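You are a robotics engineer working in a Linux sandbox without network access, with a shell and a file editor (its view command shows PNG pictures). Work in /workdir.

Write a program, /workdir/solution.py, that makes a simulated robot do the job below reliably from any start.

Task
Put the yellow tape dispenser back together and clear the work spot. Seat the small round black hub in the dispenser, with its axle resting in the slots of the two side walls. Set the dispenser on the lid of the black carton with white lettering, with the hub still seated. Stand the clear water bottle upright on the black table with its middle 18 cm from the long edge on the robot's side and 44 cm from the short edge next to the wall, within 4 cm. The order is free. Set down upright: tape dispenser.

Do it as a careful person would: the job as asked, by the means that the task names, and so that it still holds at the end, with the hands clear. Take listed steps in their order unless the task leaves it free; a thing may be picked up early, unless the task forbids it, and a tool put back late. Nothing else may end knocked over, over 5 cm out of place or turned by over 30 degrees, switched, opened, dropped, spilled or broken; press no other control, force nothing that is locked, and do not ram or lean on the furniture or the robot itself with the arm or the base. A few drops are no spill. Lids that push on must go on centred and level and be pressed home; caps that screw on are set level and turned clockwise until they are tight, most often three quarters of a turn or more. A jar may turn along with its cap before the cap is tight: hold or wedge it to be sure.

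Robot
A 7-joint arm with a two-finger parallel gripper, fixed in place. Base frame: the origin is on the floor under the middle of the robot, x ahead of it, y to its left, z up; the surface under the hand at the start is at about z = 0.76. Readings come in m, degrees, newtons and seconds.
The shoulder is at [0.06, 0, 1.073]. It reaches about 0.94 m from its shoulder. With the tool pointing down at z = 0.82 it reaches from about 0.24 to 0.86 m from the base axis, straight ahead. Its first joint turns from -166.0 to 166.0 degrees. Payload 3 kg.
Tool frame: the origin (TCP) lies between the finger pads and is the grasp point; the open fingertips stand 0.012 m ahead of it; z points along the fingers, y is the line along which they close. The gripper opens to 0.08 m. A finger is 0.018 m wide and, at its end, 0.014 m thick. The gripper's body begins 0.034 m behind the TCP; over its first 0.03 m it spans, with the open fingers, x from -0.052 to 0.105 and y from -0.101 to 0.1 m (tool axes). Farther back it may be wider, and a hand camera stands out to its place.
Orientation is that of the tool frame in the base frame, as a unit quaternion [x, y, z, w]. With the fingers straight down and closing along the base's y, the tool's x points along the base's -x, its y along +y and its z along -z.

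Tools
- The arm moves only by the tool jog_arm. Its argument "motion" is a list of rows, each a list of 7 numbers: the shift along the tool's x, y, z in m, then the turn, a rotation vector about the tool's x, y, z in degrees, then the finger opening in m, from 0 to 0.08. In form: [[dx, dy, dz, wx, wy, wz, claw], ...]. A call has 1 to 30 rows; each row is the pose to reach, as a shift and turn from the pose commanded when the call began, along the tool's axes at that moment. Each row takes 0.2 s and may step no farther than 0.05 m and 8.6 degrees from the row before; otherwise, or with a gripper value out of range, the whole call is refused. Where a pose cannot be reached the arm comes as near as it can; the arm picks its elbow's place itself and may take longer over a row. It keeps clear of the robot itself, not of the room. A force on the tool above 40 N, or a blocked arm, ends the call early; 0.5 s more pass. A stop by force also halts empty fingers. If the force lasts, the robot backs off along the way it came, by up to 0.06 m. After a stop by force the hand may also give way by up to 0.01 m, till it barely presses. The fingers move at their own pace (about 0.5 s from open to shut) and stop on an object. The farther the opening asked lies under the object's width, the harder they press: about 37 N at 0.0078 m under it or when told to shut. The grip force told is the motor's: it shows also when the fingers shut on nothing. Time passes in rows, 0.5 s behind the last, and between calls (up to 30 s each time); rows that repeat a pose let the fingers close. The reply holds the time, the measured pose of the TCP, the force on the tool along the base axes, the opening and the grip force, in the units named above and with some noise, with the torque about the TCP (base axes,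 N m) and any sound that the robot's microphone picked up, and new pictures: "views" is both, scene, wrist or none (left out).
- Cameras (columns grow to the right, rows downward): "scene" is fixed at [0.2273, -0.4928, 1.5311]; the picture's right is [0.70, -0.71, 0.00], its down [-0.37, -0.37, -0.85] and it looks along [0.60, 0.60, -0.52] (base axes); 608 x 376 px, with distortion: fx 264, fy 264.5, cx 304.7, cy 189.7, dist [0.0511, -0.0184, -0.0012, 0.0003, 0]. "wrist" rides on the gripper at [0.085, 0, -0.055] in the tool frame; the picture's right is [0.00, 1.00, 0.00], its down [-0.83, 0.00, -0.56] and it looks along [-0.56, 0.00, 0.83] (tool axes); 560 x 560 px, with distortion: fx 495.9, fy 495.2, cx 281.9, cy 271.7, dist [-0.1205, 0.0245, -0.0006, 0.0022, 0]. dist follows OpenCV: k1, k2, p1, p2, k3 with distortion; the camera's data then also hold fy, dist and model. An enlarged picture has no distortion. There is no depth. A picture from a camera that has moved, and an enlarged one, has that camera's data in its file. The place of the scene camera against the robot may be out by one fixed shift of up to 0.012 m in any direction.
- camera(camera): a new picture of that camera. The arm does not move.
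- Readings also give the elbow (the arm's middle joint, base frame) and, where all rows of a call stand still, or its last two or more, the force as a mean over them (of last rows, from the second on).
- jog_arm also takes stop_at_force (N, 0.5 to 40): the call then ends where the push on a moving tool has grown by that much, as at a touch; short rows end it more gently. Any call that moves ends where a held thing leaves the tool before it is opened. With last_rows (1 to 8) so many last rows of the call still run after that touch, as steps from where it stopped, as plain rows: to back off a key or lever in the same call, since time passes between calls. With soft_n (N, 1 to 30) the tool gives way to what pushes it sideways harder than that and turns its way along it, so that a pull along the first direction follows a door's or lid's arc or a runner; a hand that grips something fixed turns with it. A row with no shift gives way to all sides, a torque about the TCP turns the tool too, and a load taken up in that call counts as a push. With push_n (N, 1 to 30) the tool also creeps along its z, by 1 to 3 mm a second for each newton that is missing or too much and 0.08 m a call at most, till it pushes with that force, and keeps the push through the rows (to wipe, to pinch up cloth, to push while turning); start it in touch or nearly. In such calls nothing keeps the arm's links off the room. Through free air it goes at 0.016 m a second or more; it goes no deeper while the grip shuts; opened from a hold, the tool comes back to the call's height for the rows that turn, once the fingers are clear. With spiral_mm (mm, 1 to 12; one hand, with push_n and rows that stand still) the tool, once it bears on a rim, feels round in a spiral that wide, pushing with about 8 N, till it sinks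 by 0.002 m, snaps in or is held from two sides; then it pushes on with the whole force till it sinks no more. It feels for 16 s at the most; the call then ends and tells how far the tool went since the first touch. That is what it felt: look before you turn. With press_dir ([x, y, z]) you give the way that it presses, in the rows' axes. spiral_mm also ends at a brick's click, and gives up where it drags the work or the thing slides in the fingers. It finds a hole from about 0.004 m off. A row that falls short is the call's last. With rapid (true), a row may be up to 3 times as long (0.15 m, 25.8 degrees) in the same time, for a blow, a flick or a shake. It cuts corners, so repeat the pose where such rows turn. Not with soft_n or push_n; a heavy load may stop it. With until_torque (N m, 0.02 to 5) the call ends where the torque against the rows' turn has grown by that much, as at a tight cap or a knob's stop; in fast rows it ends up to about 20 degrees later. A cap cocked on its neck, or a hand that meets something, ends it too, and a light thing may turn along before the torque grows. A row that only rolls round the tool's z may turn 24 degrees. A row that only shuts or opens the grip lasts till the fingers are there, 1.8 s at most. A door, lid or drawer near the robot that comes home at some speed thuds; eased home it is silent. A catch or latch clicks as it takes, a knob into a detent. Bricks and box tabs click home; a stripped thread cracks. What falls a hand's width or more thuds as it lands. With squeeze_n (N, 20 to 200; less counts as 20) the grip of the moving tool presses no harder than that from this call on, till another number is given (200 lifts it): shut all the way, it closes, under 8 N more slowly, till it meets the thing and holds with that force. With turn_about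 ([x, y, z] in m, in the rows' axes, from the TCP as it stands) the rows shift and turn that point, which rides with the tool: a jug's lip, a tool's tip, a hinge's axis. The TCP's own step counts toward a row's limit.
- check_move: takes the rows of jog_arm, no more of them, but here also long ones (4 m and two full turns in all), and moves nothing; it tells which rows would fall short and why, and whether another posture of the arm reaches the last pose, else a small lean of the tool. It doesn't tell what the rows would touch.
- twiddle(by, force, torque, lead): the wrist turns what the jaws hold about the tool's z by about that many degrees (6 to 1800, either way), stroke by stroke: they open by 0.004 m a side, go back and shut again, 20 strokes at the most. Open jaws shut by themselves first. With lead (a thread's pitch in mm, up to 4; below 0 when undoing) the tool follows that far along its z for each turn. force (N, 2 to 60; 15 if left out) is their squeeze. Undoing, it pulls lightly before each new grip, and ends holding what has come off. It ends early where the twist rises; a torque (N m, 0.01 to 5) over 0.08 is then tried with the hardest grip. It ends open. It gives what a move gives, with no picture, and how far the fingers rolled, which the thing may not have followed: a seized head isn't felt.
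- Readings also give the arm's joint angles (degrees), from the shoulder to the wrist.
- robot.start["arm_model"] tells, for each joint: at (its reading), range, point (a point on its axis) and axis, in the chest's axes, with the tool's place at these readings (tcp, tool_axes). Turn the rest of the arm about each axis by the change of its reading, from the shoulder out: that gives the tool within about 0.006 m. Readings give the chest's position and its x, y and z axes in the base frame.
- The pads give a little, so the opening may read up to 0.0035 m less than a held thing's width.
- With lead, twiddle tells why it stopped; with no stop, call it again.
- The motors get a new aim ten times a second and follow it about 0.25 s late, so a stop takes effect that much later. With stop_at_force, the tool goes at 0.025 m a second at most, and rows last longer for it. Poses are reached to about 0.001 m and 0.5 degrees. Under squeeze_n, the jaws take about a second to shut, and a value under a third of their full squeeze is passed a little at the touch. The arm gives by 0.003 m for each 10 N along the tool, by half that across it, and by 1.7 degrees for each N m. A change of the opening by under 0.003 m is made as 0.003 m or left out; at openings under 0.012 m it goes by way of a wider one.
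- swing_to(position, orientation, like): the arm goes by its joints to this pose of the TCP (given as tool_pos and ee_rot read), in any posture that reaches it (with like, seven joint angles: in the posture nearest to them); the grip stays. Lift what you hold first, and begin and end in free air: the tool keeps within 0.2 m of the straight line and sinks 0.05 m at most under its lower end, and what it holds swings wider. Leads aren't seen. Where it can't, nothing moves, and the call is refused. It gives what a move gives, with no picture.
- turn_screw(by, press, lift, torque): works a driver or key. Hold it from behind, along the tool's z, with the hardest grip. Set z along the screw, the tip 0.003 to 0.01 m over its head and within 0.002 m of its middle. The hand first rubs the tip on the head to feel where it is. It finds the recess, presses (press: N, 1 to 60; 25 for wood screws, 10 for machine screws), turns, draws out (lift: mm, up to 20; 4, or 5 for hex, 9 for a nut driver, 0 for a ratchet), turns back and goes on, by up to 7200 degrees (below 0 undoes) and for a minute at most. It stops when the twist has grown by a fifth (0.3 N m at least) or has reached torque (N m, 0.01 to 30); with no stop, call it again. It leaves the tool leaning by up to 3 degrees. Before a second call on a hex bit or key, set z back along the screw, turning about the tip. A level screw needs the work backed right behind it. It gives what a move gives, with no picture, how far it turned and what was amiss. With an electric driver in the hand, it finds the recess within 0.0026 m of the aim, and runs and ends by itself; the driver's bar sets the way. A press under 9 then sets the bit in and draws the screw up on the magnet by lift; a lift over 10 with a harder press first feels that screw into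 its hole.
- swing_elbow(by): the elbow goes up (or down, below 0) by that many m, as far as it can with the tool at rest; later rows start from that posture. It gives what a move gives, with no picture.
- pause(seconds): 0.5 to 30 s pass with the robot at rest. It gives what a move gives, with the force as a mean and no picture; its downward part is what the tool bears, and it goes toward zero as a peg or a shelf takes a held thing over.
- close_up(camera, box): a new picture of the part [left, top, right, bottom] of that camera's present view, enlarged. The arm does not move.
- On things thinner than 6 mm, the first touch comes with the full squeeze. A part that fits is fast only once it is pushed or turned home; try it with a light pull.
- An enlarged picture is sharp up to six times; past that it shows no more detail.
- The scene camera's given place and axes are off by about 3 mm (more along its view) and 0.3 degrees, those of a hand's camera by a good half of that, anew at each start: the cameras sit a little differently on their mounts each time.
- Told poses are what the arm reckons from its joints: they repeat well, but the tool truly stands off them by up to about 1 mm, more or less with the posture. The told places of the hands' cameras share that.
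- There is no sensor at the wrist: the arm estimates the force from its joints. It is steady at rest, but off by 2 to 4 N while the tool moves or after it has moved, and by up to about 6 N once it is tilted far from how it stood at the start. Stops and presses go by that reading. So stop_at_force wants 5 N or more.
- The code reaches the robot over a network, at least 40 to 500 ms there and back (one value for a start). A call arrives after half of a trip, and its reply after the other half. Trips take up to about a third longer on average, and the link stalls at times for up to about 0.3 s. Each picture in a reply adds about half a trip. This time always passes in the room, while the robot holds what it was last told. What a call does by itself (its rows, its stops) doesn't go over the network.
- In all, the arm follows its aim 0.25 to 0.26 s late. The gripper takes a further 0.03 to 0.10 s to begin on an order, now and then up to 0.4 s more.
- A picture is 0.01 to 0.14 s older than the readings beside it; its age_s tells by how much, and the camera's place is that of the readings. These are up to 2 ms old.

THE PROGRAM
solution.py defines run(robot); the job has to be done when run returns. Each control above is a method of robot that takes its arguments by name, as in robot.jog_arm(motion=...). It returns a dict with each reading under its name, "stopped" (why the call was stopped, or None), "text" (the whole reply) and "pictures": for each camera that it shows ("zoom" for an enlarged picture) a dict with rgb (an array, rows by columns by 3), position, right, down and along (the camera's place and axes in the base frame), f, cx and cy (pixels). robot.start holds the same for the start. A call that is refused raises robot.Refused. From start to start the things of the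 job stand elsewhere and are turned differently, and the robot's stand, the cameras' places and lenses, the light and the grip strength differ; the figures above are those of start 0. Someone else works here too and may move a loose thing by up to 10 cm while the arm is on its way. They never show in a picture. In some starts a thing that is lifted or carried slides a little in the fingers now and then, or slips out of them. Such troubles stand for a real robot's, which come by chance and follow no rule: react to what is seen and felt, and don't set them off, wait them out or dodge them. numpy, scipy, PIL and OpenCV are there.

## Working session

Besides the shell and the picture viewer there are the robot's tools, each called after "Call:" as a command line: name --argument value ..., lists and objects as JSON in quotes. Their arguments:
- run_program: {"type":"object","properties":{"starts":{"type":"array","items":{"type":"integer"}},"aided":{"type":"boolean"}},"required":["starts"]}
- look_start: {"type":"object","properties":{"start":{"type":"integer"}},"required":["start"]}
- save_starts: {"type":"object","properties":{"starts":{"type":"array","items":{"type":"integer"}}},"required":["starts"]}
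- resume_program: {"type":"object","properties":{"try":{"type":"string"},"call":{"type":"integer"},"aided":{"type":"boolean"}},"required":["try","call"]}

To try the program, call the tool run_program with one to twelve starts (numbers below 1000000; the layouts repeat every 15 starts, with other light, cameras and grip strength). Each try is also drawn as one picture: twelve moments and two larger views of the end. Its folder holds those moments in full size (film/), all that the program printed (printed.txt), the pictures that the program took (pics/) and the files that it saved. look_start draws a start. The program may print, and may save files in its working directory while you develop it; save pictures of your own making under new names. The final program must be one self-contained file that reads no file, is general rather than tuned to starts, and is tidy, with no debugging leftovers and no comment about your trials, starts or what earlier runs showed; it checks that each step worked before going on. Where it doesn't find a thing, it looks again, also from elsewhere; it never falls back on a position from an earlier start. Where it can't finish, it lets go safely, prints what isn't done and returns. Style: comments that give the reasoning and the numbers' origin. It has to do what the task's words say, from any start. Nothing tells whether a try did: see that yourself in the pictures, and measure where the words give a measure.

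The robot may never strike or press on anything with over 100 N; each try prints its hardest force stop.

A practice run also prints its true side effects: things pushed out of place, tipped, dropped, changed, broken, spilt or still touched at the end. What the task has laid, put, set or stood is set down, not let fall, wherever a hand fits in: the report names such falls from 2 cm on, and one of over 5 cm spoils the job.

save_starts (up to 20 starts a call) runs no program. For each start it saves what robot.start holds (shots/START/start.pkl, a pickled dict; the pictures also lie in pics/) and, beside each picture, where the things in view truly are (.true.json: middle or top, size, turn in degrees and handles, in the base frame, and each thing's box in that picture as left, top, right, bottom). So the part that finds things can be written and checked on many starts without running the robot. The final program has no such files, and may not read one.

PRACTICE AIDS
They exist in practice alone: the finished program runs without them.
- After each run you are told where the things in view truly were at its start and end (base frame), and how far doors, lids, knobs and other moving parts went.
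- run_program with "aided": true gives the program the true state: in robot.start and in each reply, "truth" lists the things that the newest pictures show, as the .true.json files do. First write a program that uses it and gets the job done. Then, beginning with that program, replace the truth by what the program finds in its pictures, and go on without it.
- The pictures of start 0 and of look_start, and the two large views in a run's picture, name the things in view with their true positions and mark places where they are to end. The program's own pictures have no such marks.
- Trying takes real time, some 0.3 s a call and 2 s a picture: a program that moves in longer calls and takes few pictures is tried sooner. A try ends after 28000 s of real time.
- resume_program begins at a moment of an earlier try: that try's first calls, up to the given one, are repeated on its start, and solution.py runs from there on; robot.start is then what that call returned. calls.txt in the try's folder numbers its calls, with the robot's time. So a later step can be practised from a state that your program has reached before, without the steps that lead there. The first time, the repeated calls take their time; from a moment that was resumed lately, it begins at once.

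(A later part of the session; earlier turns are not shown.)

```bash
cd /workdir; grep -n -B6 -A3 "SETBACK" runs/053_start124/log.txt | cut -c1-170; grep -n " 0.0673 0.1" -B3 -A2 runs/053_start124/trace.txt | cut -c1-220; for d in 034_start55 022_start52 040_start66 040_start67; do echo == $d; grep -n -B4 -A8 "SETBACK what" runs/$d/log.txt | cut -c1-170 | head -40; done
```

```text
8-[ 258.0 #36]   refit Dispenser [ 618.4 -143.8  760.3] az156.3 zt0.0@-132 shares[0.94]
9-[ 259.8 #38]   refit Dispenser [ 620.3 -144.6  760.2] az156.4 zt0.0@-162 shares[1.0]
10-[ 269.9 #46]   feel False  | q[ -12   27   -5  133  -24    0 -149] gap 0.0797 F[-0.4 -0.2  1.1] z 0.8133
11-[ 269.9 #46]   approach [ 618.  -143.6  760.2] az156.4 zt0.0@-162  
12-[ 272.9 #48]   clasp None  | q[ -12   27   -6  133  -24   -1 -149] gap 0.067 F[-3.  -0.8  4.6] z 0.8135
13-[ 275.1 #50]    stopped: stopped in row 3: the held thing left the tool; the commanded pose is now the measured one [-1.0, 0.2, 0.7] 0.0
14:[ 275.1 #50] !! SETBACK what was held has slipped out of the fingers
15-[ 275.1 #50] > recover
16-[ 279.6 #53]   recover None  
17-[ 285.1 #56]   find_dispenser [ 619.8 -143.7  760.2] az156.9 zt0.0@-115 | true [0.62, -0.143, 0.811] -113.0 0  shares[0.99, 0.51, 0.56, 0.4]
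47-46 269.9 p[0.6131, -0.1414, 0.8133] r[0.964, -0.202, 0.168, 0.035] q[-12, 27, -5, 133, -24, 0, -149] gap 0.0797 0.2 F[-0.4, -0.2, 1.1] T[-0.11, -0.14, 0.06]
48-47 271.9 p[0.6132, -0.1414, 0.8136] r[0.963, -0.203, 0.173, 0.035] q[-12, 27, -6, 133, -24, -1, -149] gap 0.067 24.8 F[-0.7, -1.7, 2.3] T[0.25, -0.27, -0.08]
49-48 272.9 p[0.6131, -0.1415, 0.8135] r[0.963, -0.203, 0.173, 0.035] q[-12, 27, -6, 133, -24, -1, -149] gap 0.067 25.0 F[-3.0, -0.8, 4.6] T[0.34, -0.22, 0.11]
50:49 274.1 p[0.6134, -0.1418, 0.8453] r[0.964, -0.202, 0.172, 0.034] q[-15, 22, -2, 134, -23, 3, -150] gap 0.0673 0.1 F[-0.8, -0.5, 0.1] T[0.02, -0.18, 0.04]
51-50 275.1 p[0.6187, -0.1166, 0.875] r[0.966, -0.195, 0.168, 0.032] q[-15, 18, 1, 135, -22, 8, -150] gap 0.0 19.3 F[-1.0, 0.2, 0.7] T[0.03, -0.13, -0.03]
52-51 277.3 p[0.6188, -0.1166, 0.875] r[0.966, -0.195, 0.167, 0.032] q[-15, 18, 1, 135, -22, 8, -150] gap 0.0239 0.1 F[-1.0, -0.2, 0.4] T[0.04, -0.14, 0.02]
== 034_start55
41-[ 211.0 #125]   feel False  | q[ -34   28    0  131   -3    2 -177] gap 0.0777 F[ 0.3 -0.7 -1.5] z 0.8237
42-[ 211.0 #125]   approach [ 556.2 -335.   760.5] az145.3 zt0.0@163  
43-[ 214.2 #127]   clasp None  | q[ -34   28    0  131   -3    2 -177] gap 0.0636 F[-1.8  0.1 -0.3] z 0.8236
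44-[ 223.5 #130]    stopped: stopped in row 4: the held thing left the tool; the commanded pose is now the measured one [0.9, 0.8, 0.3] 0.0
45:[ 223.5 #130] !! SETBACK what was held has slipped out of the fingers
46-[ 223.5 #130] > recover
47-[ 225.8 #131]    (moved tape hub [0.649 0.327 0.788] -> [0.647 0.368 0.766] -2.0 0 )
48-[ 225.8 #131]    (moved tape dispenser [0.641 0.281 0.795] -> [0.642 0.3   0.794] 79.0 98 )
49-[ 228.5 #133]   recover None  
50-[ 237.6 #138]   find_dispenser [639.2 285.3 762.3] az170.2 zt0.0@85 | true [0.642, 0.3, 0.794] 79.0 98  shares[0.26, 0.67, 0.4, 0.19, 0.48, 0.17]
51-[ 241.0 #140] !! SETBACK the dispenser is no longer where it was shares[0.39]
52-[ 241.0 #140] > recover
53-[ 241.0 #140]   recover None  
== 022_start52
40-[ 205.6 #121]   feel False  | q[ -22   29   -1  132   -5  -10 -175] gap 0.0776 F[-1.4 -1.4  1.1] z 0.8269
41-[ 205.6 #121]   approach [ 617.9 -229.2  760.7] az157.2 zt0.0@-172  
42-[ 208.8 #123]   clasp None  | q[ -22   29   -2  132   -4  -10 -175] gap 0.063 F[-3.4 -3.3  2.4] z 0.8269
43-[ 221.4 #127]    stopped: stopped in row 1: the held thing left the tool; the commanded pose is now the measured one [-0.7, -1.4, 0.7] 0.0
44:[ 221.4 #127] !! SETBACK what was held has slipped out of the fingers
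45-[ 221.4 #127] > recover
46-[ 226.2 #130]   recover None  
47-[ 230.3 #132]   find_dispenser [923.2 838.3 760. ] az-3.3 zt0.0@-31 | true [0.748, 0.54, 1.085] -93.0 0  shares[0.68, 0.53, 0.52, 0.53, 0.67]
48-[ 233.2 #134] !! SETBACK the dispenser is no longer where it was shares[0.01]
49-[ 233.2 #134] > recover
50-[ 233.2 #134]   recover None  
51-[ 237.0 #136]   find_dispenser [ 740.7  552.7 1035.4] az167.0 zt0.0@-109 | true [0.742, 0.553, 1.085] -103.0 0  shares[0.98, 0.36, 0.97, 0.46, 0.35]
52-[ 240.0 #138]   hub_is_seated True | true [0.776, 0.545, 1.107] -13.0 90  shares[0.77, 0.93]
--
57-[ 263.5 #155]   feel False  | q[ 17  52  12  59  26  58 -78] gap 0.08 F[ 1.  -0.5  1.5] z 0.9901
58-[ 263.5 #155]   approach [772.  412.1 992.1] az-0.0 zt0.0@-89  
59-[ 268.5 #157]   clasp None  | q[ 17  52  12  60  26  57 -78] gap 0.0304 F[1.  0.7 1.4] z 0.9897
60-[ 270.9 #159]    stopped: stopped in row 1: the held thing left the tool; the commanded pose is now the measured one [1.8, -0.1, -0.2] 0.0
61:[ 270.9 #159] !! SETBACK what was held has slipped out of the fingers
62-[ 270.9 #159] > recover
63-[ 276.0 #162]   recover None  
64-[ 278.3 #164]   find_bottle [773.4 410.7 991.8] az-0.0 zt0.0@52 | true [0.772, 0.41, 0.878] 39.0 0  shares[1.0, 0.12]
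65-[ 278.3 #164] > stand_bottle
66-[ 283.8 #168]   refit Bottle [772.7 412.1 991.6] az-0.1 zt0.0@45 shares[1.0]
67-[ 285.8 #170]   refit Bottle [772.6 412.5 991.8] az-0.1 zt0.0@-63 shares[0.88]
68-[ 297.5 #179]   feel False  | q[ 18  51  12  60  27  57 -79] gap 0.08 F[0.9 0.3 0.5] z 0.9899
69-[ 297.5 #179]   approach [772.6 412.5 991.8] az-0.1 zt0.0@-63  
== 040_start66
77-[ 427.5 #231]    sunk 23.7 z [ 0.526 -0.366  0.843]
78-[ 427.5 #231] !! SETBACK the dispenser slides in the fingers
79-[ 427.5 #231] > recover
80-[ 429.0 #232]    stopped: stopped in row 3: the held thing left the tool; the commanded pose is now the measured one [0.8, -0.1, -0.2] 0.0
81:[ 429.0 #232] !! SETBACK what was held has slipped out of the fingers
82-[ 429.0 #232] > recover
83-[ 434.3 #235]   recover None  
84-[ 442.2 #238]   find_dispenser [ 533.7 -371.3  759.5] az139.5 zt0.0@4 | true [0.534, -0.373, 0.811] -130.0 0  shares[0.98, 0.98, 0.39, 0.2]
85-[ 453.8 #243]   find_hub_in_dispenser None | true [0.559, -0.395, 0.833] -41.0 90  shares[0.83, 0.53, 0.86, 0.6]
86-[ 671.2 #343] !! SETBACK the hub is not to be seen shares[0.17, 0.11, 0.18, 0.12, 0.12, 0.13]
87-[ 671.2 #343] > recover
88-[ 671.2 #343]   recover None  
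89-[ 678.8 #346]   find_dispenser [ 533.8 -372.2  760.1] az139.4 zt0.0@-17 | true [0.534, -0.373, 0.811] -130.0 0  shares[0.49, 0.96, 0.35, 0.96, 0.12]
--
95-[ 713.8 #365]   feel False  | q[ -38   29   -1  128   -2    7 -175] gap 0.08 F[ 1.4 -0.7  0.8] z 0.8112
96-[ 713.8 #365]   approach [ 533.8 -372.2  760.4] az139.5 zt0.0@-170  
97-[ 717.5 #367]   clasp None  | q[ -38   29    0  128   -2    7 -176] gap 0.0674 F[-0.9 -0.5 -0.2] z 0.8111
98-[ 721.1 #369]    stopped: stopped in row 4: the held thing left the tool; the commanded pose is now the measured one [0.9, 0.0, -0.8] 0.0
99:[ 721.1 #369] !! SETBACK what was held has slipped out of the fingers
100-[ 721.1 #369] > recover
101-[ 726.7 #372]   recover None  
102-[ 735.1 #375]   find_dispenser [ 539.3 -344.6  759.7] az145.4 zt0.0@-68 | true [0.539, -0.346, 0.811] -125.0 0  shares[0.46, 0.91, 0.91, 0.12, 0.24]
103-[ 745.8 #380]   find_hub_in_dispenser None | true [0.566, -0.366, 0.833] -34.0 90  shares[0.86, 0.58, 0.88, 0.35]
104-[1024.9 #510] !! SETBACK the hub is not to be seen shares[0.22, 0.19, 0.18, 0.14, 0.13, 0.14]
105-[1024.9 #510] > recover
106-[1024.9 #510]   recover None  
107-[1031.4 #513]   find_dispenser [ 538.4 -344.8  759.8] az145.3 zt0.0@-168 | true [0.539, -0.346, 0.811] -125.0 0  shares[0.95, 0.6, 0.95]
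--
127-[1154.5 #579]   feel False  | q[   6   35   10   85   33   65 -106] gap 0.0798 F[2.1 0.1 2.5] z 0.9898
128-[1154.5 #579]   approach [721.8 263.  991.8] az-0.2 zt0.0@-94  
129-[1159.6 #581]   clasp None  | q[   6   35   10   85   33   65 -106] gap 0.0311 F[2.1 0.2 2.6] z 0.9898
130-[1161.3 #582]    stopped: stopped in row 3: the held thing left the tool; the commanded pose is now the measured one [1.1, 0.8, 1.9] 0.0179
131:[1161.3 #582] !! SETBACK what was held has slipped out of the fingers
132-[1161.3 #582] > recover
133-[1166.7 #585]   recover None  
134-[1170.8 #587]   find_bottle [721.6 261.  992. ] az0.0 zt0.0@164 | true [0.721, 0.261, 0.878] 37.0 0  shares[1.0]
135-[1170.8 #587] > move_bottle
136-[1179.2 #591]   refit Bottle [722.1 261.1 991.8] az-0.0 zt0.0@96 shares[1.0]
137-[1181.7 #593]   refit Bottle [721.8 260.9 991.5] az-0.0 zt0.0@-83 shares[1.0]
138-[1195.5 #602]   feel False  | q[ 8 30  9 94 37 53 83] gap 0.0798 F[2.1 0.1 2.1] z 0.9888
== 040_start67
101-[ 455.7 #306]   clasp None  | q[ -21   30   -2  131  -10   -4 -169] gap 0.0654 F[-3.1 -0.9  4.1] z 0.8189
102-[ 457.0 #307]    sunk 29.7 z [ 0.613 -0.226  0.85 ]
103-[ 457.0 #307] !! SETBACK the dispenser slides in the fingers
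104-[ 457.0 #307] > recover
105:[ 458.5 #308] !! SETBACK what was held has slipped out of the fingers
106-[ 458.5 #308] > recover
107-[ 461.1 #309]    (moved tape hub [ 0.647 -0.242  0.891] -> [ 0.647 -0.241  0.833] 156.0 90 )
108-[ 463.9 #311]   recover None  
109-[ 469.6 #314]   find_dispenser [ 615.9 -227.9  760.1] az156.3 zt0.0@-34 | true [0.617, -0.228, 0.811] -114.0 0  shares[0.96, 0.21, 0.96, 0.21, 0.08]
110-[ 473.3 #316]   find_hub_in_dispenser [-33.4   1.4  75.3] az89.5 zt90.6@89 | true [0.647, -0.241, 0.833] 156.0 90  shares[0.83, 0.98]
111-[ 479.3 #319]   find_lid [ 768.5  596.2 1034.9] az-0.2 zt0.0@-29 | true [0.769, 0.598, 1.034] 90.0 None  shares[0.99, 0.99, 0.15, 0.02, 0.02, 0.02]
112-[ 479.3 #319] > bring_to_lid
113-[ 489.2 #325]   refit Dispenser [ 614.6 -227.5  760.7] az156.2 zt0.0@-40 shares[0.97]
```

```bash
cd /workdir; for d in runs/04[0-38]_*; do if grep -q sunk $d/log.txt 2>/dev/null; then echo == $d; grep -E "sunk|clasp|SETBACK|bring_to_[a-z_]* None" $d/log.txt | cut -c1-120 | sed -e 's/| q\[[^]]*\]//' ; fi; done 2>/dev/null | head -150
```

```text
== runs/040_start51
[  88.1 #50]   clasp None   gap 0.0144 F[1.2 1.1 4.1] z 0.8325
[ 114.4 #65]   bring_to_work_spot None  
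[ 151.2 #88]   clasp None   gap 0.0736 F[-0.4  0.4  1.2] z 0.7850
[ 227.3 #130]   clasp None   gap 0.0673 F[ 0.5 -2.3  2.3] z 0.8111
[ 236.1 #135]    sunk 4.7 z [ 0.601 -0.03   1.064]
[ 241.2 #138]    sunk 9.1 z [0.668 0.255 1.13 ]
[ 244.5 #140]    sunk 14.1 z [0.712 0.444 1.135]
[ 256.8 #147]   bring_to_lid None  
[ 294.8 #170]   clasp None   gap 0.0303 F[0.4 0.2 2.2] z 0.9898
== runs/040_start52
[  89.6 #54]   clasp None   gap 0.0144 F[ 0.4 -1.7  4.3] z 0.8345
[  91.6 #55]    sunk 3.7 z [0.86  0.191 0.863]
[ 124.5 #76]   bring_to_work_spot None  
[ 159.9 #99]   clasp None   gap 0.0738 F[-1.  -1.1 -0.7] z 0.7856
[ 230.6 #143]   clasp None   gap 0.0636 F[-1.5 -1.6 -0.3] z 0.8247
[ 259.7 #160]   bring_to_lid None  
[ 297.5 #184]   clasp None   gap 0.0304 F[ 1.7 -0.3  0.2] z 0.9896
== runs/040_start55
[  84.8 #50]   clasp None   gap 0.064 F[-0.3 -0.5  0. ] z 0.8236
[ 110.0 #65]   bring_to_work_spot None  
[ 144.5 #88]   clasp None   gap 0.0736 F[-1.1  0.3  1.5] z 0.7864
[ 216.1 #130]   clasp None   gap 0.067 F[-4.4 -0.3  2.5] z 0.8122
[ 233.4 #140]    sunk 3.4 z [0.703 0.491 1.124]
[ 245.6 #147]   bring_to_lid None  
[ 283.8 #171]   clasp None   gap 0.0311 F[ 0.9 -0.1 -2.3] z 0.9902
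== runs/040_start66
[  99.6 #55]   clasp None   gap 0.0143 F[2.4 0.  3.8] z 0.8333
[ 108.8 #60]    sunk 1.6 z [ 0.781 -0.222  0.883]
[ 127.9 #70]   bring_to_work_spot None  
[ 171.7 #93]   clasp None   gap 0.0667 F[ 0.5 -3.2  1. ] z 0.8120
[ 187.2 #102]   bring_to_work_spot None  
[ 230.8 #125]   clasp None   gap 0.0667 F[ 1.2 -3.7  0. ] z 0.8127
[ 246.6 #134]   bring_to_work_spot None  
[ 288.5 #157]   clasp None   gap 0.0669 F[ 1.7 -0.6  0.9] z 0.8116
[ 304.1 #166]   bring_to_work_spot None  
[ 344.4 #189]   clasp None   gap 0.0736 F[-0.8  0.5  0.9] z 0.7866
[ 426.0 #230]   clasp None   gap 0.0672 F[-2.8  2.8  7. ] z 0.8118
[ 427.5 #231]    sunk 23.7 z [ 0.526 -0.366  0.843]
[ 427.5 #231] !! SETBACK the dispenser slides in the fingers
[ 429.0 #232] !! SETBACK what was held has slipped out of the fingers
[ 671.2 #343] !! SETBACK the hub is not to be seen shares[0.17, 0.11, 0.18, 0.12, 0.12, 0.13]
[ 717.5 #367]   clasp None   gap 0.0674 F[-0.9 -0.5 -0.2] z 0.8111
[ 721.1 #369] !! SETBACK what was held has slipped out of the fingers
[1024.9 #510] !! SETBACK the hub is not to be seen shares[0.22, 0.19, 0.18, 0.14, 0.13, 0.14]
[1082.8 #539]   clasp None   gap 0.0672 F[ 0.  -0.4  1.3] z 0.8117
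[1090.4 #543]    sunk 3.7 z [ 0.583 -0.108  1.002]
[1117.8 #558]   bring_to_lid None  
[1159.6 #581]   clasp None   gap 0.0311 F[2.1 0.2 2.6] z 0.9898
[1161.3 #582] !! SETBACK what was held has slipped out of the fingers
[1200.6 #604]   clasp None   gap 0.0304 F[2.  0.1 2.2] z 0.9888
== runs/040_start67
[  95.6 #57]   clasp None   gap 0.0141 F[ 0.9 -4.9  2.6] z 0.8341
[ 101.2 #60]    sunk 2.5 z [0.838 0.14  0.922]
[ 132.3 #79]   bring_to_work_spot None  
[ 167.9 #101]   clasp None   gap 0.0737 F[ 2.8 -0.2  3.1] z 0.7854
[ 328.4 #228] !! SETBACK the hub does not go down into the slots
[ 389.5 #267]   clasp None   gap 0.0737 F[ 1.9 -3.2 -1.3] z 0.7865
[ 455.7 #306]   clasp None   gap 0.0654 F[-3.1 -0.9  4.1] z 0.8189
[ 457.0 #307]    sunk 29.7 z [ 0.613 -0.226  0.85 ]
[ 457.0 #307] !! SETBACK the dispenser slides in the fingers
[ 458.5 #308] !! SETBACK what was held has slipped out of the fingers
[ 501.4 #333]   clasp None   gap 0.0635 F[ 1.8 -2.6  0. ] z 0.8243
[ 509.9 #338]    sunk 5.0 z [0.666 0.102 1.085]
[ 531.0 #350]   bring_to_lid None  
[ 564.1 #373]   clasp None   gap 0.0304 F[ 4.4 -4.2 -0.4] z 0.9903
== runs/040_start69
[  79.5 #50]   clasp None   gap 0.0143 F[1.8 0.9 3.2] z 0.8332
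[ 110.5 #69]   bring_to_work_spot None  
[ 144.8 #92]   clasp None   gap 0.0738 F[ 1.7 -0.1 -3.1] z 0.7866
[ 219.9 #137]   clasp None   gap 0.0673 F[ 1.6  2.3 -0.1] z 0.8114
[ 233.6 #145]    sunk 5.6 z [0.665 0.255 1.124]
[ 247.7 #154]   bring_to_lid None  
[ 281.8 #175]   clasp None   gap 0.0304 F[-0.5  1.4 -1.3] z 0.9902
== runs/041_start76
[  88.3 #54]   clasp None   gap 0.0665 F[ 0.8 -1.3 -1.5] z 0.8125
[ 109.5 #68]   bring_to_work_spot None  
[ 144.6 #91]   clasp None   gap 0.0736 F[ 1.6 -3.2  3. ] z 0.7853
[ 158.8 #97] !! SETBACK the arm did not get where it was sent
[ 239.4 #142]   clasp None   gap 0.0738 F[ 0.4 -0.1  0.5] z 0.7854
[ 305.0 #182]   clasp None   gap 0.0669 F[ 0.6 -2.3 -0.2] z 0.8115
[ 306.7 #183]    sunk 28.7 z [ 0.551 -0.33   0.844]
[ 306.7 #183] !! SETBACK the dispenser slides in the fingers
[ 359.9 #216]   clasp None   gap 0.0672 F[-1.4  0.6 -0.8] z 0.8113
[ 366.4 #220]    sunk 3.7 z [ 0.594 -0.088  1.005]
[ 370.1 #222]    sunk 15.9 z [0.629 0.105 1.13 ]
[ 390.1 #233]   bring_to_lid None  
[ 428.1 #257]   clasp None   gap 0.0304 F[ 1.4 -0.8 -1. ] z 0.9897
[ 432.0 #260] !! SETBACK what was held has slipped out of the fingers
[ 467.9 #284]   clasp None   gap 0.0304 F[-1.1  1.   0.8] z 0.9904
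== runs/041_start77
[ 105.5 #55]   clasp None   gap 0.0151 F[-1.8 -1.5  4.4] z 0.8339
[ 107.4 #56]    sunk 3.4 z [ 0.894 -0.048  0.861]
[ 139.4 #74]   bring_to_work_spot None  
[ 182.5 #98]   clasp None   gap 0.0738 F[-1.9 -1.4  0.8] z 0.7857
[ 203.4 #106] !! SETBACK injected
[ 510.5 #244] !! SETBACK the dispenser is no longer where it was
[ 562.1 #266] !! SETBACK the hub is no longer where it was shares[0.57, 0.39]
[ 614.8 #288] !! SETBACK the dispenser is no longer where it was
[ 668.8 #310] !! SETBACK the dispenser is no longer where it was
[ 852.0 #387] !! SETBACK the dispenser is no longer where it was
[ 922.1 #414] !! SETBACK no way is found to bring the dispenser within easy reach
[ 978.0 #437] !! SETBACK the dispenser is no longer where it was
[1056.9 #469] !! SETBACK the dispenser is no longer where it was
[1132.0 #501] !! SETBACK the dispenser is no longer where it was
[1179.0 #523] !! SETBACK the dispenser is no longer where it was
[1207.3 #538]   clasp None   gap 0.031 F[-1.2 -2.  -1.4] z 0.9892
[1220.5 #546] !! SETBACK injected
[1260.8 #570]   clasp None   gap 0.031 F[-1.  -0.2  0.2] z 0.9892
[1326.3 #601] !! SETBACK no clear posture reaches the pose
[1369.1 #621] !! SETBACK the dispenser is no longer where it was
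== runs/041_start79
[  84.7 #53]   clasp None   gap 0.067 F[-5.4  0.7  6.2] z 0.8113
[  87.9 #55]    sunk 3.1 z [ 0.843 -0.087  0.862]
[  91.1 #57]    sunk 8.1 z [ 0.699 -0.184  0.864]
[ 104.9 #66]   bring_to_work_spot None  
[ 136.2 #87]   clasp None   gap 0.0736 F[-0.4  1.3 -0.1] z 0.7850
[ 142.6 #92] !! SETBACK injected
[ 188.7 #118] !! SETBACK the hub is no longer where it was shares[0.58, 0.54]
[ 231.2 #142] !! SETBACK the hub is no longer where it was shares[0.37, 0.37]
[ 271.6 #164] !! SETBACK the hub is no longer where it was shares[0.42, 0.42]
[ 315.3 #188] !! SETBACK the hub is no longer where it was shares[0.47, 0.4]
[ 342.2 #205]   clasp None   gap 0.0304 F[-1.3  0.3  1.2] z 0.9894
[ 351.7 #213] !! SETBACK injected
[ 379.0 #230]   clasp None   gap 0.0304 F[-1.5  1.4  2.7] z 0.9895
[ 438.1 #264] !! SETBACK the hub is no longer where it was shares[0.4, 0.44]
[ 497.5 #300]   clasp None   gap 0.0673 F[-3.  -0.2  0.6] z 0.8114
[ 499.8 #302]    sunk 3.1 z [ 0.555 -0.294  0.863]
[ 514.4 #312]   bring_to_work_spot None  
[ 771.6 #449] !! SETBACK the hub is not to be seen shares[0.21, 0.2, 0.19, 0.24, 0.26, 0.25]
[1057.2 #595] !! SETBACK the hub is not to be seen shares[0.14, 0.16, 0.16, 0.24, 0.21, 0.23]
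== runs/041_start82
[ 110.2 #57]   clasp None   gap 0.0143 F[-0.6  1.4  3.9] z 0.8343
[ 119.4 #62]    sunk 1.6 z [0.809 0.049 0.925]
[ 151.2 #79]   bring_to_work_spot None  
[ 190.7 #101]   clasp None   gap 0.0738 F[-0.1  2.1  1.5] z 0.7853
[ 205.7 #108] !! SETBACK injected
[ 291.3 #150]   clasp None   gap 0.0736 F[-3.5  0.7  0.1] z 0.8031
[ 367.6 #190]   clasp None   gap 0.0655 F[-1.6 -1.1 -1.5] z 0.8186
[ 372.5 #193]    sunk 4.1 z [ 0.626 -0.107  0.936]
[ 379.9 #197]    sunk 8.7 z [0.656 0.189 1.144]
[ 381.6 #198]    sunk 13.8 z [0.66  0.263 1.149]
[ 402.1 #209]   bring_to_lid None  
[ 441.3 #231]   clasp None   gap 0.0304 F[ 0.1  0.8 -2.3] z 0.9896
[ 444.5 #233] !! SETBACK what was held has slipped out of the fingers
[ 484.2 #255]   clasp None   gap 0.0304 F[-0.3  0.3  0. ] z 0.9902
== runs/041_start84
[ 104.0 #58]   clasp None   gap 0.0141 F[-0.2 -0.7  1.6] z 0.8328
[ 138.5 #77]   bring_to_work_spot None  
[ 173.3 #97]   clasp None   gap 0.0739 F[ 1.5 -1.4  0.3] z 0.7856
```

```bash
cd /workdir; cat > solution.py <<'EOF'
def run(robot):
    s = robot.start
    print({k: s[k] for k in ("tool_pos", "ft_force", "finger_gap", "grasp_force", "stopped")})
    r = robot.camera(camera="wrist")
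    for t in r.get("truth") or []:
        if "tape hub" in t["name"]:
            print(t)
EOF
```

```text
(no output)
```

Call:
resume_program --try "047_start121" --call 96 --aided true

```text
start 121: the program ran to its end; ended at 152 s after 1 calls; force stops 0; side effects: hub is still touched; picture: runs/054_start121/film.png
truly, at the start (base frame, m): tape hub middle [0.565, -0.115, 0.781], turned 120.0 degrees; dispenser hub seat top [0.876, 0.103, 0.796], turned -83.0 degrees; tape dispenser middle [0.842, 0.099, 0.811], turned -83.0 degrees; carton top top [0.719, 0.498, 1.034], turned 90.0 degrees; water bottle middle [0.722, 0.311, 0.878], turned 38.0 degrees; black work table top [0.61, -0.237, 0.76], turned 90.0 degrees
truly, at the end (base frame, m): tape hub middle [0.559, -0.117, 0.795], turned 118.0 degrees; dispenser hub seat top [0.666, -0.303, 0.796], turned -113.0 degrees; tape dispenser middle [0.635, -0.29, 0.811], turned -113.0 degrees; carton top top [0.719, 0.498, 1.034], turned 90.0 degrees; water bottle middle [0.722, 0.311, 0.878], turned 38.0 degrees; black work table top [0.61, -0.237, 0.76], turned 90.0 degrees; front old tape scrap middle [0.615, -0.241, 0.788], turned -23.0 degrees; birthday candle pack middle [0.617, 0.108, 0.769], turned 90.0 degrees; rear old tape scrap middle [0.679, -0.349, 0.79], turned 157.0 degrees; fondant heart middle [0.874, -0.222, 0.761], turned -175.0 degrees; cake scraper middle [0.898, -0.363, 0.762], turned 90.0 degrees
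truly, parts that move: carton lid turns from 0 (shut) to 115 (open) degrees: -0 at the start, -0 to -0 on the way, -0 at the end
{'tool_pos': [0.5599, -0.1122, 0.8181], 'ft_force': [0.3, 0.5, 0.5], 'finger_gap': 0.0731, 'grasp_force': 23.3, 'stopped': None}
{'name': 'tape hub', 'centre': [0.559, -0.117, 0.795], 'size': [0.075, 0.075, 0.043], 'yaw': 118.0, 'tilt': 15, 'foot_top_z': [0.762, 0.827]}
```

Call:
resume_program --try "047_start121" --call 98 --aided true

```text
start 121: the program ran to its end; ended at 155 s after 1 calls; force stops 0; side effects: hub is still touched; picture: runs/055_start121/film.png
truly, at the start (base frame, m): tape hub middle [0.565, -0.115, 0.781], turned 120.0 degrees; dispenser hub seat top [0.876, 0.103, 0.796], turned -83.0 degrees; tape dispenser middle [0.842, 0.099, 0.811], turned -83.0 degrees; carton top top [0.719, 0.498, 1.034], turned 90.0 degrees; water bottle middle [0.722, 0.311, 0.878], turned 38.0 degrees; black work table top [0.61, -0.237, 0.76], turned 90.0 degrees
truly, at the end (base frame, m): tape hub middle [0.56, -0.117, 0.782], turned 118.0 degrees; dispenser hub seat top [0.666, -0.303, 0.796], turned -113.0 degrees; tape dispenser middle [0.635, -0.29, 0.811], turned -113.0 degrees; carton top top [0.719, 0.498, 1.034], turned 90.0 degrees; water bottle middle [0.722, 0.311, 0.878], turned 38.0 degrees; black work table top [0.61, -0.237, 0.76], turned 90.0 degrees; front old tape scrap middle [0.615, -0.241, 0.788], turned -23.0 degrees; birthday candle pack middle [0.617, 0.108, 0.769], turned 90.0 degrees; rear old tape scrap middle [0.679, -0.349, 0.79], turned 157.0 degrees; fondant heart middle [0.874, -0.222, 0.761], turned -175.0 degrees; cake scraper middle [0.898, -0.363, 0.762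], turned 90.0 degrees
{'tool_pos': [0.5608, -0.112, 0.8052], 'ft_force': [-0.9, 0.2, 1.3], 'finger_gap': 0.0731, 'grasp_force': 23.3, 'stopped': None}
{'name': 'tape hub', 'centre': [0.56, -0.117, 0.782], 'size': [0.075, 0.075, 0.043], 'yaw': 118.0, 'tilt': 14, 'foot_top_z': [0.751, 0.812]}
```

Call:
resume_program --try "047_start121" --call 100 --aided true

```text
start 121: the program ran to its end; ended at 158 s after 1 calls; force stops 0; side effects: hub is still touched; picture: runs/056_start121/film.png
truly, at the start (base frame, m): tape hub middle [0.565, -0.115, 0.781], turned 120.0 degrees; dispenser hub seat top [0.876, 0.103, 0.796], turned -83.0 degrees; tape dispenser middle [0.842, 0.099, 0.811], turned -83.0 degrees; carton top top [0.719, 0.498, 1.034], turned 90.0 degrees; water bottle middle [0.722, 0.311, 0.878], turned 38.0 degrees; black work table top [0.61, -0.237, 0.76], turned 90.0 degrees
truly, at the end (base frame, m): tape hub middle [0.561, -0.118, 0.781], turned 119.0 degrees; dispenser hub seat top [0.666, -0.303, 0.796], turned -113.0 degrees; tape dispenser middle [0.635, -0.29, 0.811], turned -113.0 degrees; carton top top [0.719, 0.498, 1.034], turned 90.0 degrees; water bottle middle [0.722, 0.311, 0.878], turned 38.0 degrees; black work table top [0.61, -0.237, 0.76], turned 90.0 degrees; front old tape scrap middle [0.615, -0.241, 0.788], turned -23.0 degrees; birthday candle pack middle [0.617, 0.108, 0.769], turned 90.0 degrees; rear old tape scrap middle [0.679, -0.349, 0.79], turned 157.0 degrees; fondant heart middle [0.874, -0.222, 0.761], turned -175.0 degrees; cake scraper middle [0.898, -0.363, 0.762], turned 90.0 degrees
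{'tool_pos': [0.5611, -0.1121, 0.8047], 'ft_force': [0.6, 1.5, -1.0], 'finger_gap': 0.0731, 'grasp_force': 23.3, 'stopped': None}
{'name': 'tape hub', 'centre': [0.561, -0.118, 0.781], 'size': [0.075, 0.075, 0.043], 'yaw': 119.0, 'tilt': 13, 'foot_top_z': [0.751, 0.811]}
```

Call:
resume_program --try "047_start121" --call 103 --aided true

```text
start 121: the program ran to its end; ended at 162 s after 1 calls; force stops 0; side effects: none; picture: runs/057_start121/film.png
truly, at the start (base frame, m): tape hub middle [0.565, -0.115, 0.781], turned 120.0 degrees; dispenser hub seat top [0.876, 0.103, 0.796], turned -83.0 degrees; tape dispenser middle [0.842, 0.099, 0.811], turned -83.0 degrees; carton top top [0.719, 0.498, 1.034], turned 90.0 degrees; water bottle middle [0.722, 0.311, 0.878], turned 38.0 degrees; black work table top [0.61, -0.237, 0.76], turned 90.0 degrees
truly, at the end (base frame, m): tape hub middle [0.559, -0.119, 0.766], turned 117.0 degrees; dispenser hub seat top [0.666, -0.303, 0.796], turned -113.0 degrees; tape dispenser middle [0.635, -0.29, 0.811], turned -113.0 degrees; carton top top [0.719, 0.498, 1.034], turned 90.0 degrees; water bottle middle [0.722, 0.311, 0.878], turned 38.0 degrees; black work table top [0.61, -0.237, 0.76], turned 90.0 degrees; front old tape scrap middle [0.615, -0.241, 0.788], turned -23.0 degrees; birthday candle pack middle [0.617, 0.108, 0.769], turned 90.0 degrees; rear old tape scrap middle [0.679, -0.349, 0.79], turned 157.0 degrees; fondant heart middle [0.874, -0.222, 0.761], turned -175.0 degrees
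{'tool_pos': [0.5165, -0.0636, 0.8508], 'ft_force': [0.1, -2.0, -0.4], 'finger_gap': 0.0801, 'grasp_force': 0.1, 'stopped': None}
{'name': 'tape hub', 'centre': [0.559, -0.118, 0.766], 'size': [0.075, 0.075, 0.043], 'yaw': 117.0, 'tilt': 0, 'foot_top_z': [0.745, 0.788]}
```

```bash
cd /workdir; cat > solution.py <<'EOF'
def run(robot):
    def show(tag, r):
        h = [t for t in r.get("truth") or [] if t["name"] == "tape hub"]
        print(tag, r["clock"], r["tool_pos"], r["ft_force"], r["finger_gap"], r["grasp_force"], [(t["centre"], t["tilt"], t["yaw"]) for t in h])
    show("start", robot.camera(camera="wrist"))
    show("open", robot.jog_arm(motion=[[0,0,0,0,0,0,0.0771],[0,0,0,0,0,0,0.08],[0,0,0,0,0,0,0.08]], views="wrist"))
    for k in range(3):
        robot.pause(seconds=1.0); show("wait", robot.camera(camera="wrist"))
    for k in range(5):
        show("back", robot.jog_arm(motion=[[0,0,-0.008,0,0,0,0.08]], views="wrist"))
    for k in range(3):
        robot.pause(seconds=2.0); show("wait", robot.camera(camera="wrist"))
EOF
```

```text
(no output)
```

Call:
resume_program --try "047_start121" --call 100 --aided true

```text
start 121: the program crashed; ended at 158 s after 1 calls; force stops 0; side effects: hub is still touched; picture: runs/058_start121/film.png
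truly, at the start (base frame, m): tape hub middle [0.565, -0.115, 0.781], turned 120.0 degrees; dispenser hub seat top [0.876, 0.103, 0.796], turned -83.0 degrees; tape dispenser middle [0.842, 0.099, 0.811], turned -83.0 degrees; carton top top [0.719, 0.498, 1.034], turned 90.0 degrees; water bottle middle [0.722, 0.311, 0.878], turned 38.0 degrees; black work table top [0.61, -0.237, 0.76], turned 90.0 degrees
truly, at the end (base frame, m): tape hub middle [0.561, -0.118, 0.781], turned 119.0 degrees; dispenser hub seat top [0.666, -0.303, 0.796], turned -113.0 degrees; tape dispenser middle [0.635, -0.29, 0.811], turned -113.0 degrees; carton top top [0.719, 0.498, 1.034], turned 90.0 degrees; water bottle middle [0.722, 0.311, 0.878], turned 38.0 degrees; black work table top [0.61, -0.237, 0.76], turned 90.0 degrees; front old tape scrap middle [0.615, -0.241, 0.788], turned -23.0 degrees; birthday candle pack middle [0.617, 0.108, 0.769], turned 90.0 degrees; rear old tape scrap middle [0.679, -0.349, 0.79], turned 157.0 degrees; fondant heart middle [0.874, -0.222, 0.761], turned -175.0 degrees; cake scraper middle [0.898, -0.363, 0.762], turned 90.0 degrees
Traceback (most recent call last):
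  File "solution.py", line 5, in run
    show("start", robot.camera(camera="wrist"))
    ~~~~^^^^^^^^^^^^^^^^^^^^^^^^^^^^^^^^^^^^^^^
  File "solution.py", line 4, in show
    print(tag, r["clock"], r["tool_pos"], r["ft_force"], r["finger_gap"], r["grasp_force"], [(t["centre"], t["tilt"], t["yaw"]) for t in h])
               ~^^^^^^^^^
KeyError: 'clock'
```

```bash
cd /workdir; sed -i 's/r\["clock"\], r\["tool_pos"\], r\["ft_force"\], r\["finger_gap"\], r\["grasp_force"\]/[r.get(k) for k in ("clock","tool_pos","ft_force","finger_gap","grasp_force")]/' solution.py
```

```text
(no output)
```

Call:
resume_program --try "047_start121" --call 100 --aided true

```text
start 121: the program ran to its end; ended at 178 s after 19 calls; force stops 0; side effects: none; picture: runs/059_start121/film.png
truly, at the start (base frame, m): tape hub middle [0.565, -0.115, 0.781], turned 120.0 degrees; dispenser hub seat top [0.876, 0.103, 0.796], turned -83.0 degrees; tape dispenser middle [0.842, 0.099, 0.811], turned -83.0 degrees; carton top top [0.719, 0.498, 1.034], turned 90.0 degrees; water bottle middle [0.722, 0.311, 0.878], turned 38.0 degrees; black work table top [0.61, -0.237, 0.76], turned 90.0 degrees
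truly, at the end (base frame, m): tape hub middle [0.572, -0.13, 0.766], turned 118.0 degrees; dispenser hub seat top [0.666, -0.303, 0.796], turned -113.0 degrees; tape dispenser middle [0.635, -0.29, 0.811], turned -113.0 degrees; carton top top [0.719, 0.498, 1.034], turned 90.0 degrees; water bottle middle [0.722, 0.311, 0.878], turned 38.0 degrees; black work table top [0.61, -0.237, 0.76], turned 90.0 degrees; front old tape scrap middle [0.615, -0.241, 0.788], turned -23.0 degrees; birthday candle pack middle [0.617, 0.108, 0.769], turned 90.0 degrees; rear old tape scrap middle [0.679, -0.349, 0.79], turned 157.0 degrees; fondant heart middle [0.874, -0.222, 0.761], turned -175.0 degrees
start [None, None, None, None, None] [([0.561, -0.118, 0.781], 13, 119.0)]
open [159.0, [0.5609, -0.1122, 0.8048], [0.8, 2.8, 0.5], 0.0801, 0.2] [([0.557, -0.117, 0.766], 0, 118.0)]
wait [None, None, None, None, None] [([0.559, -0.118, 0.766], 0, 118.0)]
wait [None, None, None, None, None] [([0.56, -0.119, 0.766], 0, 118.0)]
wait [None, None, None, None, None] [([0.562, -0.12, 0.766], 0, 118.0)]
back [165.7, [0.5561, -0.107, 0.8094], [0.3, 0.0, 0.1], 0.0801, 0.1] [([0.563, -0.121, 0.766], 0, 118.0)]
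back [166.7, [0.5516, -0.1018, 0.8135], [0.5, 0.0, -0.9], 0.0801, 0.0] [([0.564, -0.121, 0.766], 0, 118.0)]
back [167.6, [0.5477, -0.0966, 0.8183], [-0.2, -0.4, -1.5], 0.0801, 0.2] [([0.564, -0.122, 0.766], 0, 118.0)]
back [168.6, [0.5438, -0.092, 0.8232], [-0.4, -1.5, -2.8], 0.0801, 0.0] [([0.565, -0.122, 0.766], 0, 118.0)]
back [169.5, [0.5388, -0.0874, 0.8279], [0.7, -0.5, -0.5], 0.0801, 0.0] [([0.566, -0.123, 0.766], 0, 118.0)]
wait [None, None, None, None, None] [([0.568, -0.126, 0.766], 0, 118.0)]
wait [None, None, None, None, None] [([0.57, -0.128, 0.766], 0, 118.0)]
wait [None, None, None, None, None] [([0.572, -0.13, 0.766], 0, 118.0)]
```

```bash
cd /workdir; grep -A14 "SETBACK" runs/042_start95/log.txt | cut -c1-200; grep -h "tape hub" runs/0[34]*/log.txt | grep moved | cut -c1-140 | sort | uniq | head -60
```

```text
[  95.3 #57] !! SETBACK the hub has slid too far in the fingers shares[0.97, 0.97, 0.97]
[  95.3 #57] > recover
[ 105.7 #63]    stopped: stopped in row 9: the force on the tool changed by as much as was asked; the commanded pose now lies on the ro [0.3, 3.4, 5.4] 0.0735
[ 108.0 #65]    stopped: stopped in row 2: the force on the tool changed by as much as was asked; the commanded pose now lies on the ro [0.7, 3.6, 4.5] 0.0735
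[ 109.1 #66]   feel True  | q[-25  29  12 129  67  48  42] gap 0.0735 F[0.6 3.9 4.2] z 0.7954
[ 112.9 #69]   recover None  
[ 117.4 #72]   find_dispenser [875.   22.8 760.1] az-105.8 zt0.0@-15   shares[0.96, 0.41, 0.28, 0.83, 0.96]
[ 120.5 #74] !! SETBACK the camera can't be brought to look there shares[0.94, 0.0, 0.08, 0.13, 0.06]
[ 120.5 #74] > recover
[ 120.5 #74]   recover None  
[ 123.5 #76]   find_dispenser [875.1  23.3 760.1] az-105.8 zt0.0@78   shares[0.94, 0.5, 0.43, 0.25, 0.4]
[ 143.4 #87]   find_hub_in_dispenser None   shares[0.92, 0.0, 0.33, 0.47, 0.27, 0.96]
[ 148.3 #90]   find_hub [563.  -14.1 781.1] az0.2 zt13.2@28   shares[0.91, 0.91, 0.92]
[ 148.3 #90] > take_hub
[ 167.6 #105]   feel False  | q[-26  29  14 132  77  41  38] gap 0.0776 F[0.5 0.4 3.7] z 0.7858 shares[0.96, 0.95]
[ 167.6 #105]   approach [563.5 -14.1 781.5] az0.2 zt12.8@29  
[ 170.8 #107]   clasp None  | q[-26  29  14 132  77  41  38] gap 0.0742 F[0.6 0.6 3.8] z 0.7857
[ 172.8 #108]   take_hub None  
[ 172.8 #108] > seat_hub
[ 177.8 #111]   hub_in_hand [-1.8  0.3  5.7] az90.0 zt121.5@-0   shares[0.96, 0.98, 0.9]
[ 177.8 #111]   refit Dispenser [875.2  23.6 759.8] az-106.2 zt0.0@57 shares[0.84]
[ 180.8 #113]   hub_in_hand [-1.8 -0.   6. ] az90.0 zt121.6@-0   shares[0.98, 0.9, 0.98]
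[ 141.5 #91]    (moved tape hub [ 0.615 -0.065  0.841] -> [ 0.63  -0.023  0.766] 116.0 0 )
[ 155.6 #3]    (moved tape hub [ 0.578 -0.35   0.917] -> [ 0.564 -0.341  0.842] -34.0 90 )
[ 155.6 #3]    (moved tape hub [ 0.579 -0.363  0.917] -> [ 0.595 -0.205  0.779] -3.0 174 )
[ 156.7 #4]    (moved tape hub [ 0.595 -0.205  0.779] -> [ 0.595 -0.204  0.755] 26.0 92 )
[ 165.7 #103]    (moved tape hub [ 0.561 -0.116  0.827] -> [ 0.504 -0.097  0.778] 80.0 13 )
[ 166.9 #104]    (moved tape hub [ 0.504 -0.097  0.778] -> [ 0.505 -0.097  0.766] 81.0 0 )
[ 172.6 #97]    (moved tape hub [ 0.565 -0.165  0.921] -> [ 0.559 -0.169  0.766] 120.0 0 )
[ 193.0 #115]    (moved tape hub [0.742 0.524 1.112] -> [0.742 0.54  1.107] 180.0 89 )
[ 200.4 #104]    (moved tape hub [ 0.56  -0.166  0.801] -> [ 0.517 -0.155  0.766] 94.0 0 )
[ 204.3 #107]    (moved tape hub [ 0.611 -0.012  0.848] -> [ 0.611 -0.012  0.797] 90.0 90 )
[ 215.7 #1]    (moved tape hub [ 0.585 -0.354  0.833] -> [ 0.584 -0.354  0.862] -35.0 90 )
[ 217.3 #2]    (moved tape hub [ 0.584 -0.354  0.862] -> [ 0.585 -0.354  0.958] -35.0 90 )
[ 218.8 #3]    (moved tape hub [ 0.585 -0.354  0.958] -> [ 0.585 -0.354  1.052] -35.0 90 )
[ 220.4 #4]    (moved tape hub [ 0.585 -0.354  1.052] -> [ 0.587 -0.355  1.138] -35.0 90 )
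[ 222.0 #5]    (moved tape hub [ 0.587 -0.355  1.138] -> [ 0.609 -0.255  1.139] -26.0 90 )
[ 222.4 #139]    (moved tape hub [ 0.897 -0.227  1.113] -> [ 0.907 -0.216  1.107] -44.0 90 )
[ 222.7 #10]    (moved tape hub [ 0.585 -0.354  0.833] -> [ 0.584 -0.354  0.863] -35.0 90 )
[ 223.8 #150]    (moved tape hub [0.782 0.477 1.112] -> [0.782 0.492 1.107] 0.0 90 )
[ 224.0 #6]    (moved tape hub [ 0.609 -0.255  1.139] -> [ 0.631 -0.153  1.13 ] -16.0 90 )
[ 224.3 #11]    (moved tape hub [ 0.584 -0.354  0.863] -> [ 0.585 -0.354  0.954] -35.0 90 )
[ 224.3 #11]    (moved tape hub [ 0.585 -0.354  0.833] -> [ 0.605 -0.334  0.833] -26.0 90 )
[ 225.6 #7]    (moved tape hub [ 0.631 -0.153  1.13 ] -> [ 0.65  -0.052  1.131] -7.0 90 )
[ 225.8 #12]    (moved tape hub [ 0.585 -0.354  0.954] -> [ 0.585 -0.355  1.047] -35.0 90 )
[ 225.8 #131]    (moved tape hub [0.649 0.327 0.788] -> [0.647 0.368 0.766] -2.0 0 )
[ 227.2 #8]    (moved tape hub [ 0.65  -0.052  1.131] -> [0.67  0.049 1.13 ] 2.0 90 )
[ 227.4 #13]    (moved tape hub [ 0.585 -0.355  1.047] -> [ 0.585 -0.355  1.133] -35.0 90 )
[ 229.0 #14]    (moved tape hub [ 0.585 -0.355  1.133] -> [ 0.608 -0.254  1.132] -25.0 89 )
[ 229.0 #9]    (moved tape hub [0.67  0.049 1.13 ] -> [0.682 0.261 0.782] -33.0 14 )
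[ 230.5 #15]    (moved tape hub [ 0.608 -0.254  1.132] -> [ 0.709 -0.031  0.787] -51.0 23 )
[ 234.6 #148]    (moved tape hub [0.792 0.474 1.112] -> [0.792 0.491 1.107] -1.0 90 )
[ 250.1 #144]    (moved tape hub [0.793 0.477 1.113] -> [0.793 0.492 1.107] -1.0 90 )
[ 256.9 #158]    (moved tape hub [0.771 0.523 1.112] -> [0.771 0.538 1.107] 0.0 90 )
[ 268.2 #160]    (moved tape hub [0.77  0.523 1.112] -> [0.77  0.539 1.107] -1.0 91 )
[ 272.4 #145]    (moved tape hub [0.743 0.526 1.113] -> [0.743 0.541 1.107] 0.0 90 )
[ 290.4 #174]    (moved tape hub [0.742 0.524 1.112] -> [0.742 0.54  1.107] 0.0 90 )
[ 398.9 #207]    (moved tape hub [0.665 0.606 1.112] -> [0.68  0.606 1.107] 90.0 90 )
[ 461.1 #309]    (moved tape hub [ 0.647 -0.242  0.891] -> [ 0.647 -0.241  0.833] 156.0 90 )
[ 528.2 #348]    (moved tape hub [0.772 0.525 1.112] -> [0.772 0.539 1.107] 178.0 90 )
[ 586.8 #306]    (moved tape hub [ 0.691 -0.445  0.766] -> [ 0.693 -0.447  0.781] 120.0 0 ) shares[0.1, 0.94, 0.0, 0.26, 0.33, 0.25]
[1020.7 #554]    (moved tape hub [ 0.254 -0.693  0.763] -> [ 0.255 -0.707  0.763] 76.0 16 ) shares[0.18, 0.2, 0.24, 0.26, 0.19, 0.24]
```

```bash
cd /workdir; cat dev/t13.py; cat dev/base.py | head -40; cat runs/047_start121/pics/142_wrist.json; cat dev/plan.py | head -60
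```

```text
from plan import *
from multiprocessing import Pool
def desc(j):
    t=time.process_time(); vs=j.views_over_walls(); t=time.process_time()-t; out=[]
    for v in vs:
        eye=(v@CAMERA).at; d=eye-j.dispenser(Dispenser.SEAT); q,c=j.room.reach(v)
        out.append(f"{(unit(d)@j.dispenser.axes).round(2)} d{np.linalg.norm(d):.2f} c{c:.1f} cl{j.room.clearance(q)[0]*1e3:.0f}")
    return f'{t:.1f}s '+' | '.join(out)
def one(k):
    j=make(k); L=[f'{k} start '+desc(j)]
    j.places_on_lid=j.rate_places_on_lid()
    for pose,grip in j.places_on_lid[:2]:
        j.keep('dispenser',Pose(np.r_[pose.at[:2],1.034],turn(Z,bearing(pose.x)))); L.append(f'{k} lid az{bearing(pose.x):.0f} '+desc(j))
    return '\n'.join(L)
bare0()
with Pool(4) as P:
    for r in P.imap(one,range(15)): print(r,flush=True)
import numpy as np, cv2, pickle
from scipy.spatial.transform import Rotation as Rot

def unit(v):
    v=np.asarray(v,float); return v/np.linalg.norm(v)
def rot(axis,deg): return Rot.from_rotvec(unit(axis)*np.radians(deg)).as_matrix()
X,Y,Z=np.eye(3)
DOWN=np.diag([-1.,1,-1])
CAM_P=np.array([0.085,0,-0.055]); CAM_A=unit([-0.564,0,0.8258])

class Arm:
    def __init__(s,robot):
        s.r=robot; s.take(robot.start); s.claw=0.08; s.n=0
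    def take(s,o):
        s.o=o; s.p=np.array(o['tool_pos']); s.R=Rot.from_quat(o['ee_rot']).as_matrix(); return o
    def go(s,p,R=None,step=0.035,turn=7,claw=None,**kw):
        p=np.array(p,float); R=s.R if R is None else R
        if claw is not None: s.claw=claw
        while True:
            d=s.R.T@(p-s.p); w=np.degrees(Rot.from_matrix(s.R.T@R).as_rotvec())
            n=int(max(1,np.ceil(np.linalg.norm(d)/step),np.ceil(np.linalg.norm(w)/turn)))
            rows=[[*(d*k/n),*(w*k/n),s.claw] for k in range(1,min(n,30)+1)]
            o=s.take(s.r.jog_arm(motion=[[float(x) for x in r] for r in rows],**kw))
            if n<=30 or o['stopped']: return o
    def shot(s,name,cam='wrist',box=None):
        o=s.r.camera(camera=cam) if box is None else s.r.close_up(camera=cam,box=box)
        pic=list(o['pictures'].values())[0]
        pickle.dump(dict(pic=pic,p=s.p,R=s.R,truth=o.get('truth')),open(f'{s.n:02d}_{name}.pkl','wb')); s.n+=1
        return pic
def view_pose(target,az,tilt,dist):
    """camera looks at target, heading az, tilt from the vertical"""
    R=rot(Z,az)@rot(Y,-(tilt-34.33))@DOWN
    c=np.array(target)-dist*(R@CAM_A)
    return c-R@CAM_P,R


def tool(z,x):
    z=unit(z); x=unit(x-(x@z)*z); return np.c_[x,np.cross(z,x),z]
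def swing(a,p,R,q=None):
    if q is None: q,c=best(p,R)
{"position": [0.4578, -0.4067, 1.026], "right": [-0.4478, 0.8941, 0.005], "down": [0.5788, 0.2856, 0.7638], "along": [0.6815, 0.345, -0.6455], "f": 495.9, "cx": 281.9, "cy": 271.7, "fy": 495.2, "dist": [-0.1205, 0.0245, -0.0006, 0.0022, 0], "model": "radial", "age_s": 0.03}from lib import *
import functools
DISP={0:(.795,-.095,171),1:(.843,.099,-83),2:(.948,-.049,-7),3:(.648,-.637,-58),4:(.891,-.069,-114),5:(.876,.024,-16),6:(.873,.135,-180),7:(.894,.193,-5),8:(.85,.151,-13),9:(.909,-.08,-19),10:(.896,.192,115),11:(.521,-.618,57),12:(.898,-.059,-123),13:(.843,.169,-172),14:(.877,.022,176)}
HUB={0:(.565,-.065),1:(.565,-.115),2:(.565,-.165),3:(.354,-.445),4:(.615,-.065),5:(.565,-.015),6:(.565,-.165),7:(.615,-.015),8:(.565,-.115),9:(.565,-.165),10:(.565,-.115),11:(.389,-.481),12:(.615,-.065),13:(.565,-.015),14:(.565,-.015)}
def world(k):
    A=turn(Z,-45 if k in (3,11) else 0); return Pose(np.r_[HUB[k],0]-A@[.565,-.065,0],A)
class Stub:
    start=pickle.load(open('/workdir/shots/0/start.pkl','rb'))
    class Refused(Exception): pass
@functools.lru_cache(None)
def bare0():
    return bare_ground(load_run('/workdir/runs/042_start90')[:6])
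def make(k):
    W=world(k); j=Job(Stub); r=j.room
    j.edge=W@Pose([.225,0,.76]); j.wall_end=.6355; r.put('wall',W@Pose([.225,.6355+1.05,3]),half=(9,1)); b=W([.406,.453,0])
    r.put("bucket", Pose(np.r_[b[:2], BUCKET_RIM + 0.015]), radius=BUCKET_RADIUS + 0.005); r.put("knob", Pose(np.r_[b[:2], BUCKET_TOP]), radius=0.03)
    j.lid=W@Pose([.719,.546,1.034]); r.put('carton',j.lid,half=Lid.HALF); j.bottle_goal=W([.405,.1955,.76])
    x,y,a=DISP[k]; j.keep("dispenser", Pose([x,y,.76],turn(Z,a-90))); j.keep("hub", W@Pose([.565,-.065,.7812],turn(heading(120),12.8))); j.keep("bottle", W@Pose([.722,.361,.992]))
    j.bare=map_coordinates(bare0(),np.moveaxis((W.local(GROUND)-GROUND[0,0])[...,:2]/CELL,-1,0),order=1)
    return j
```

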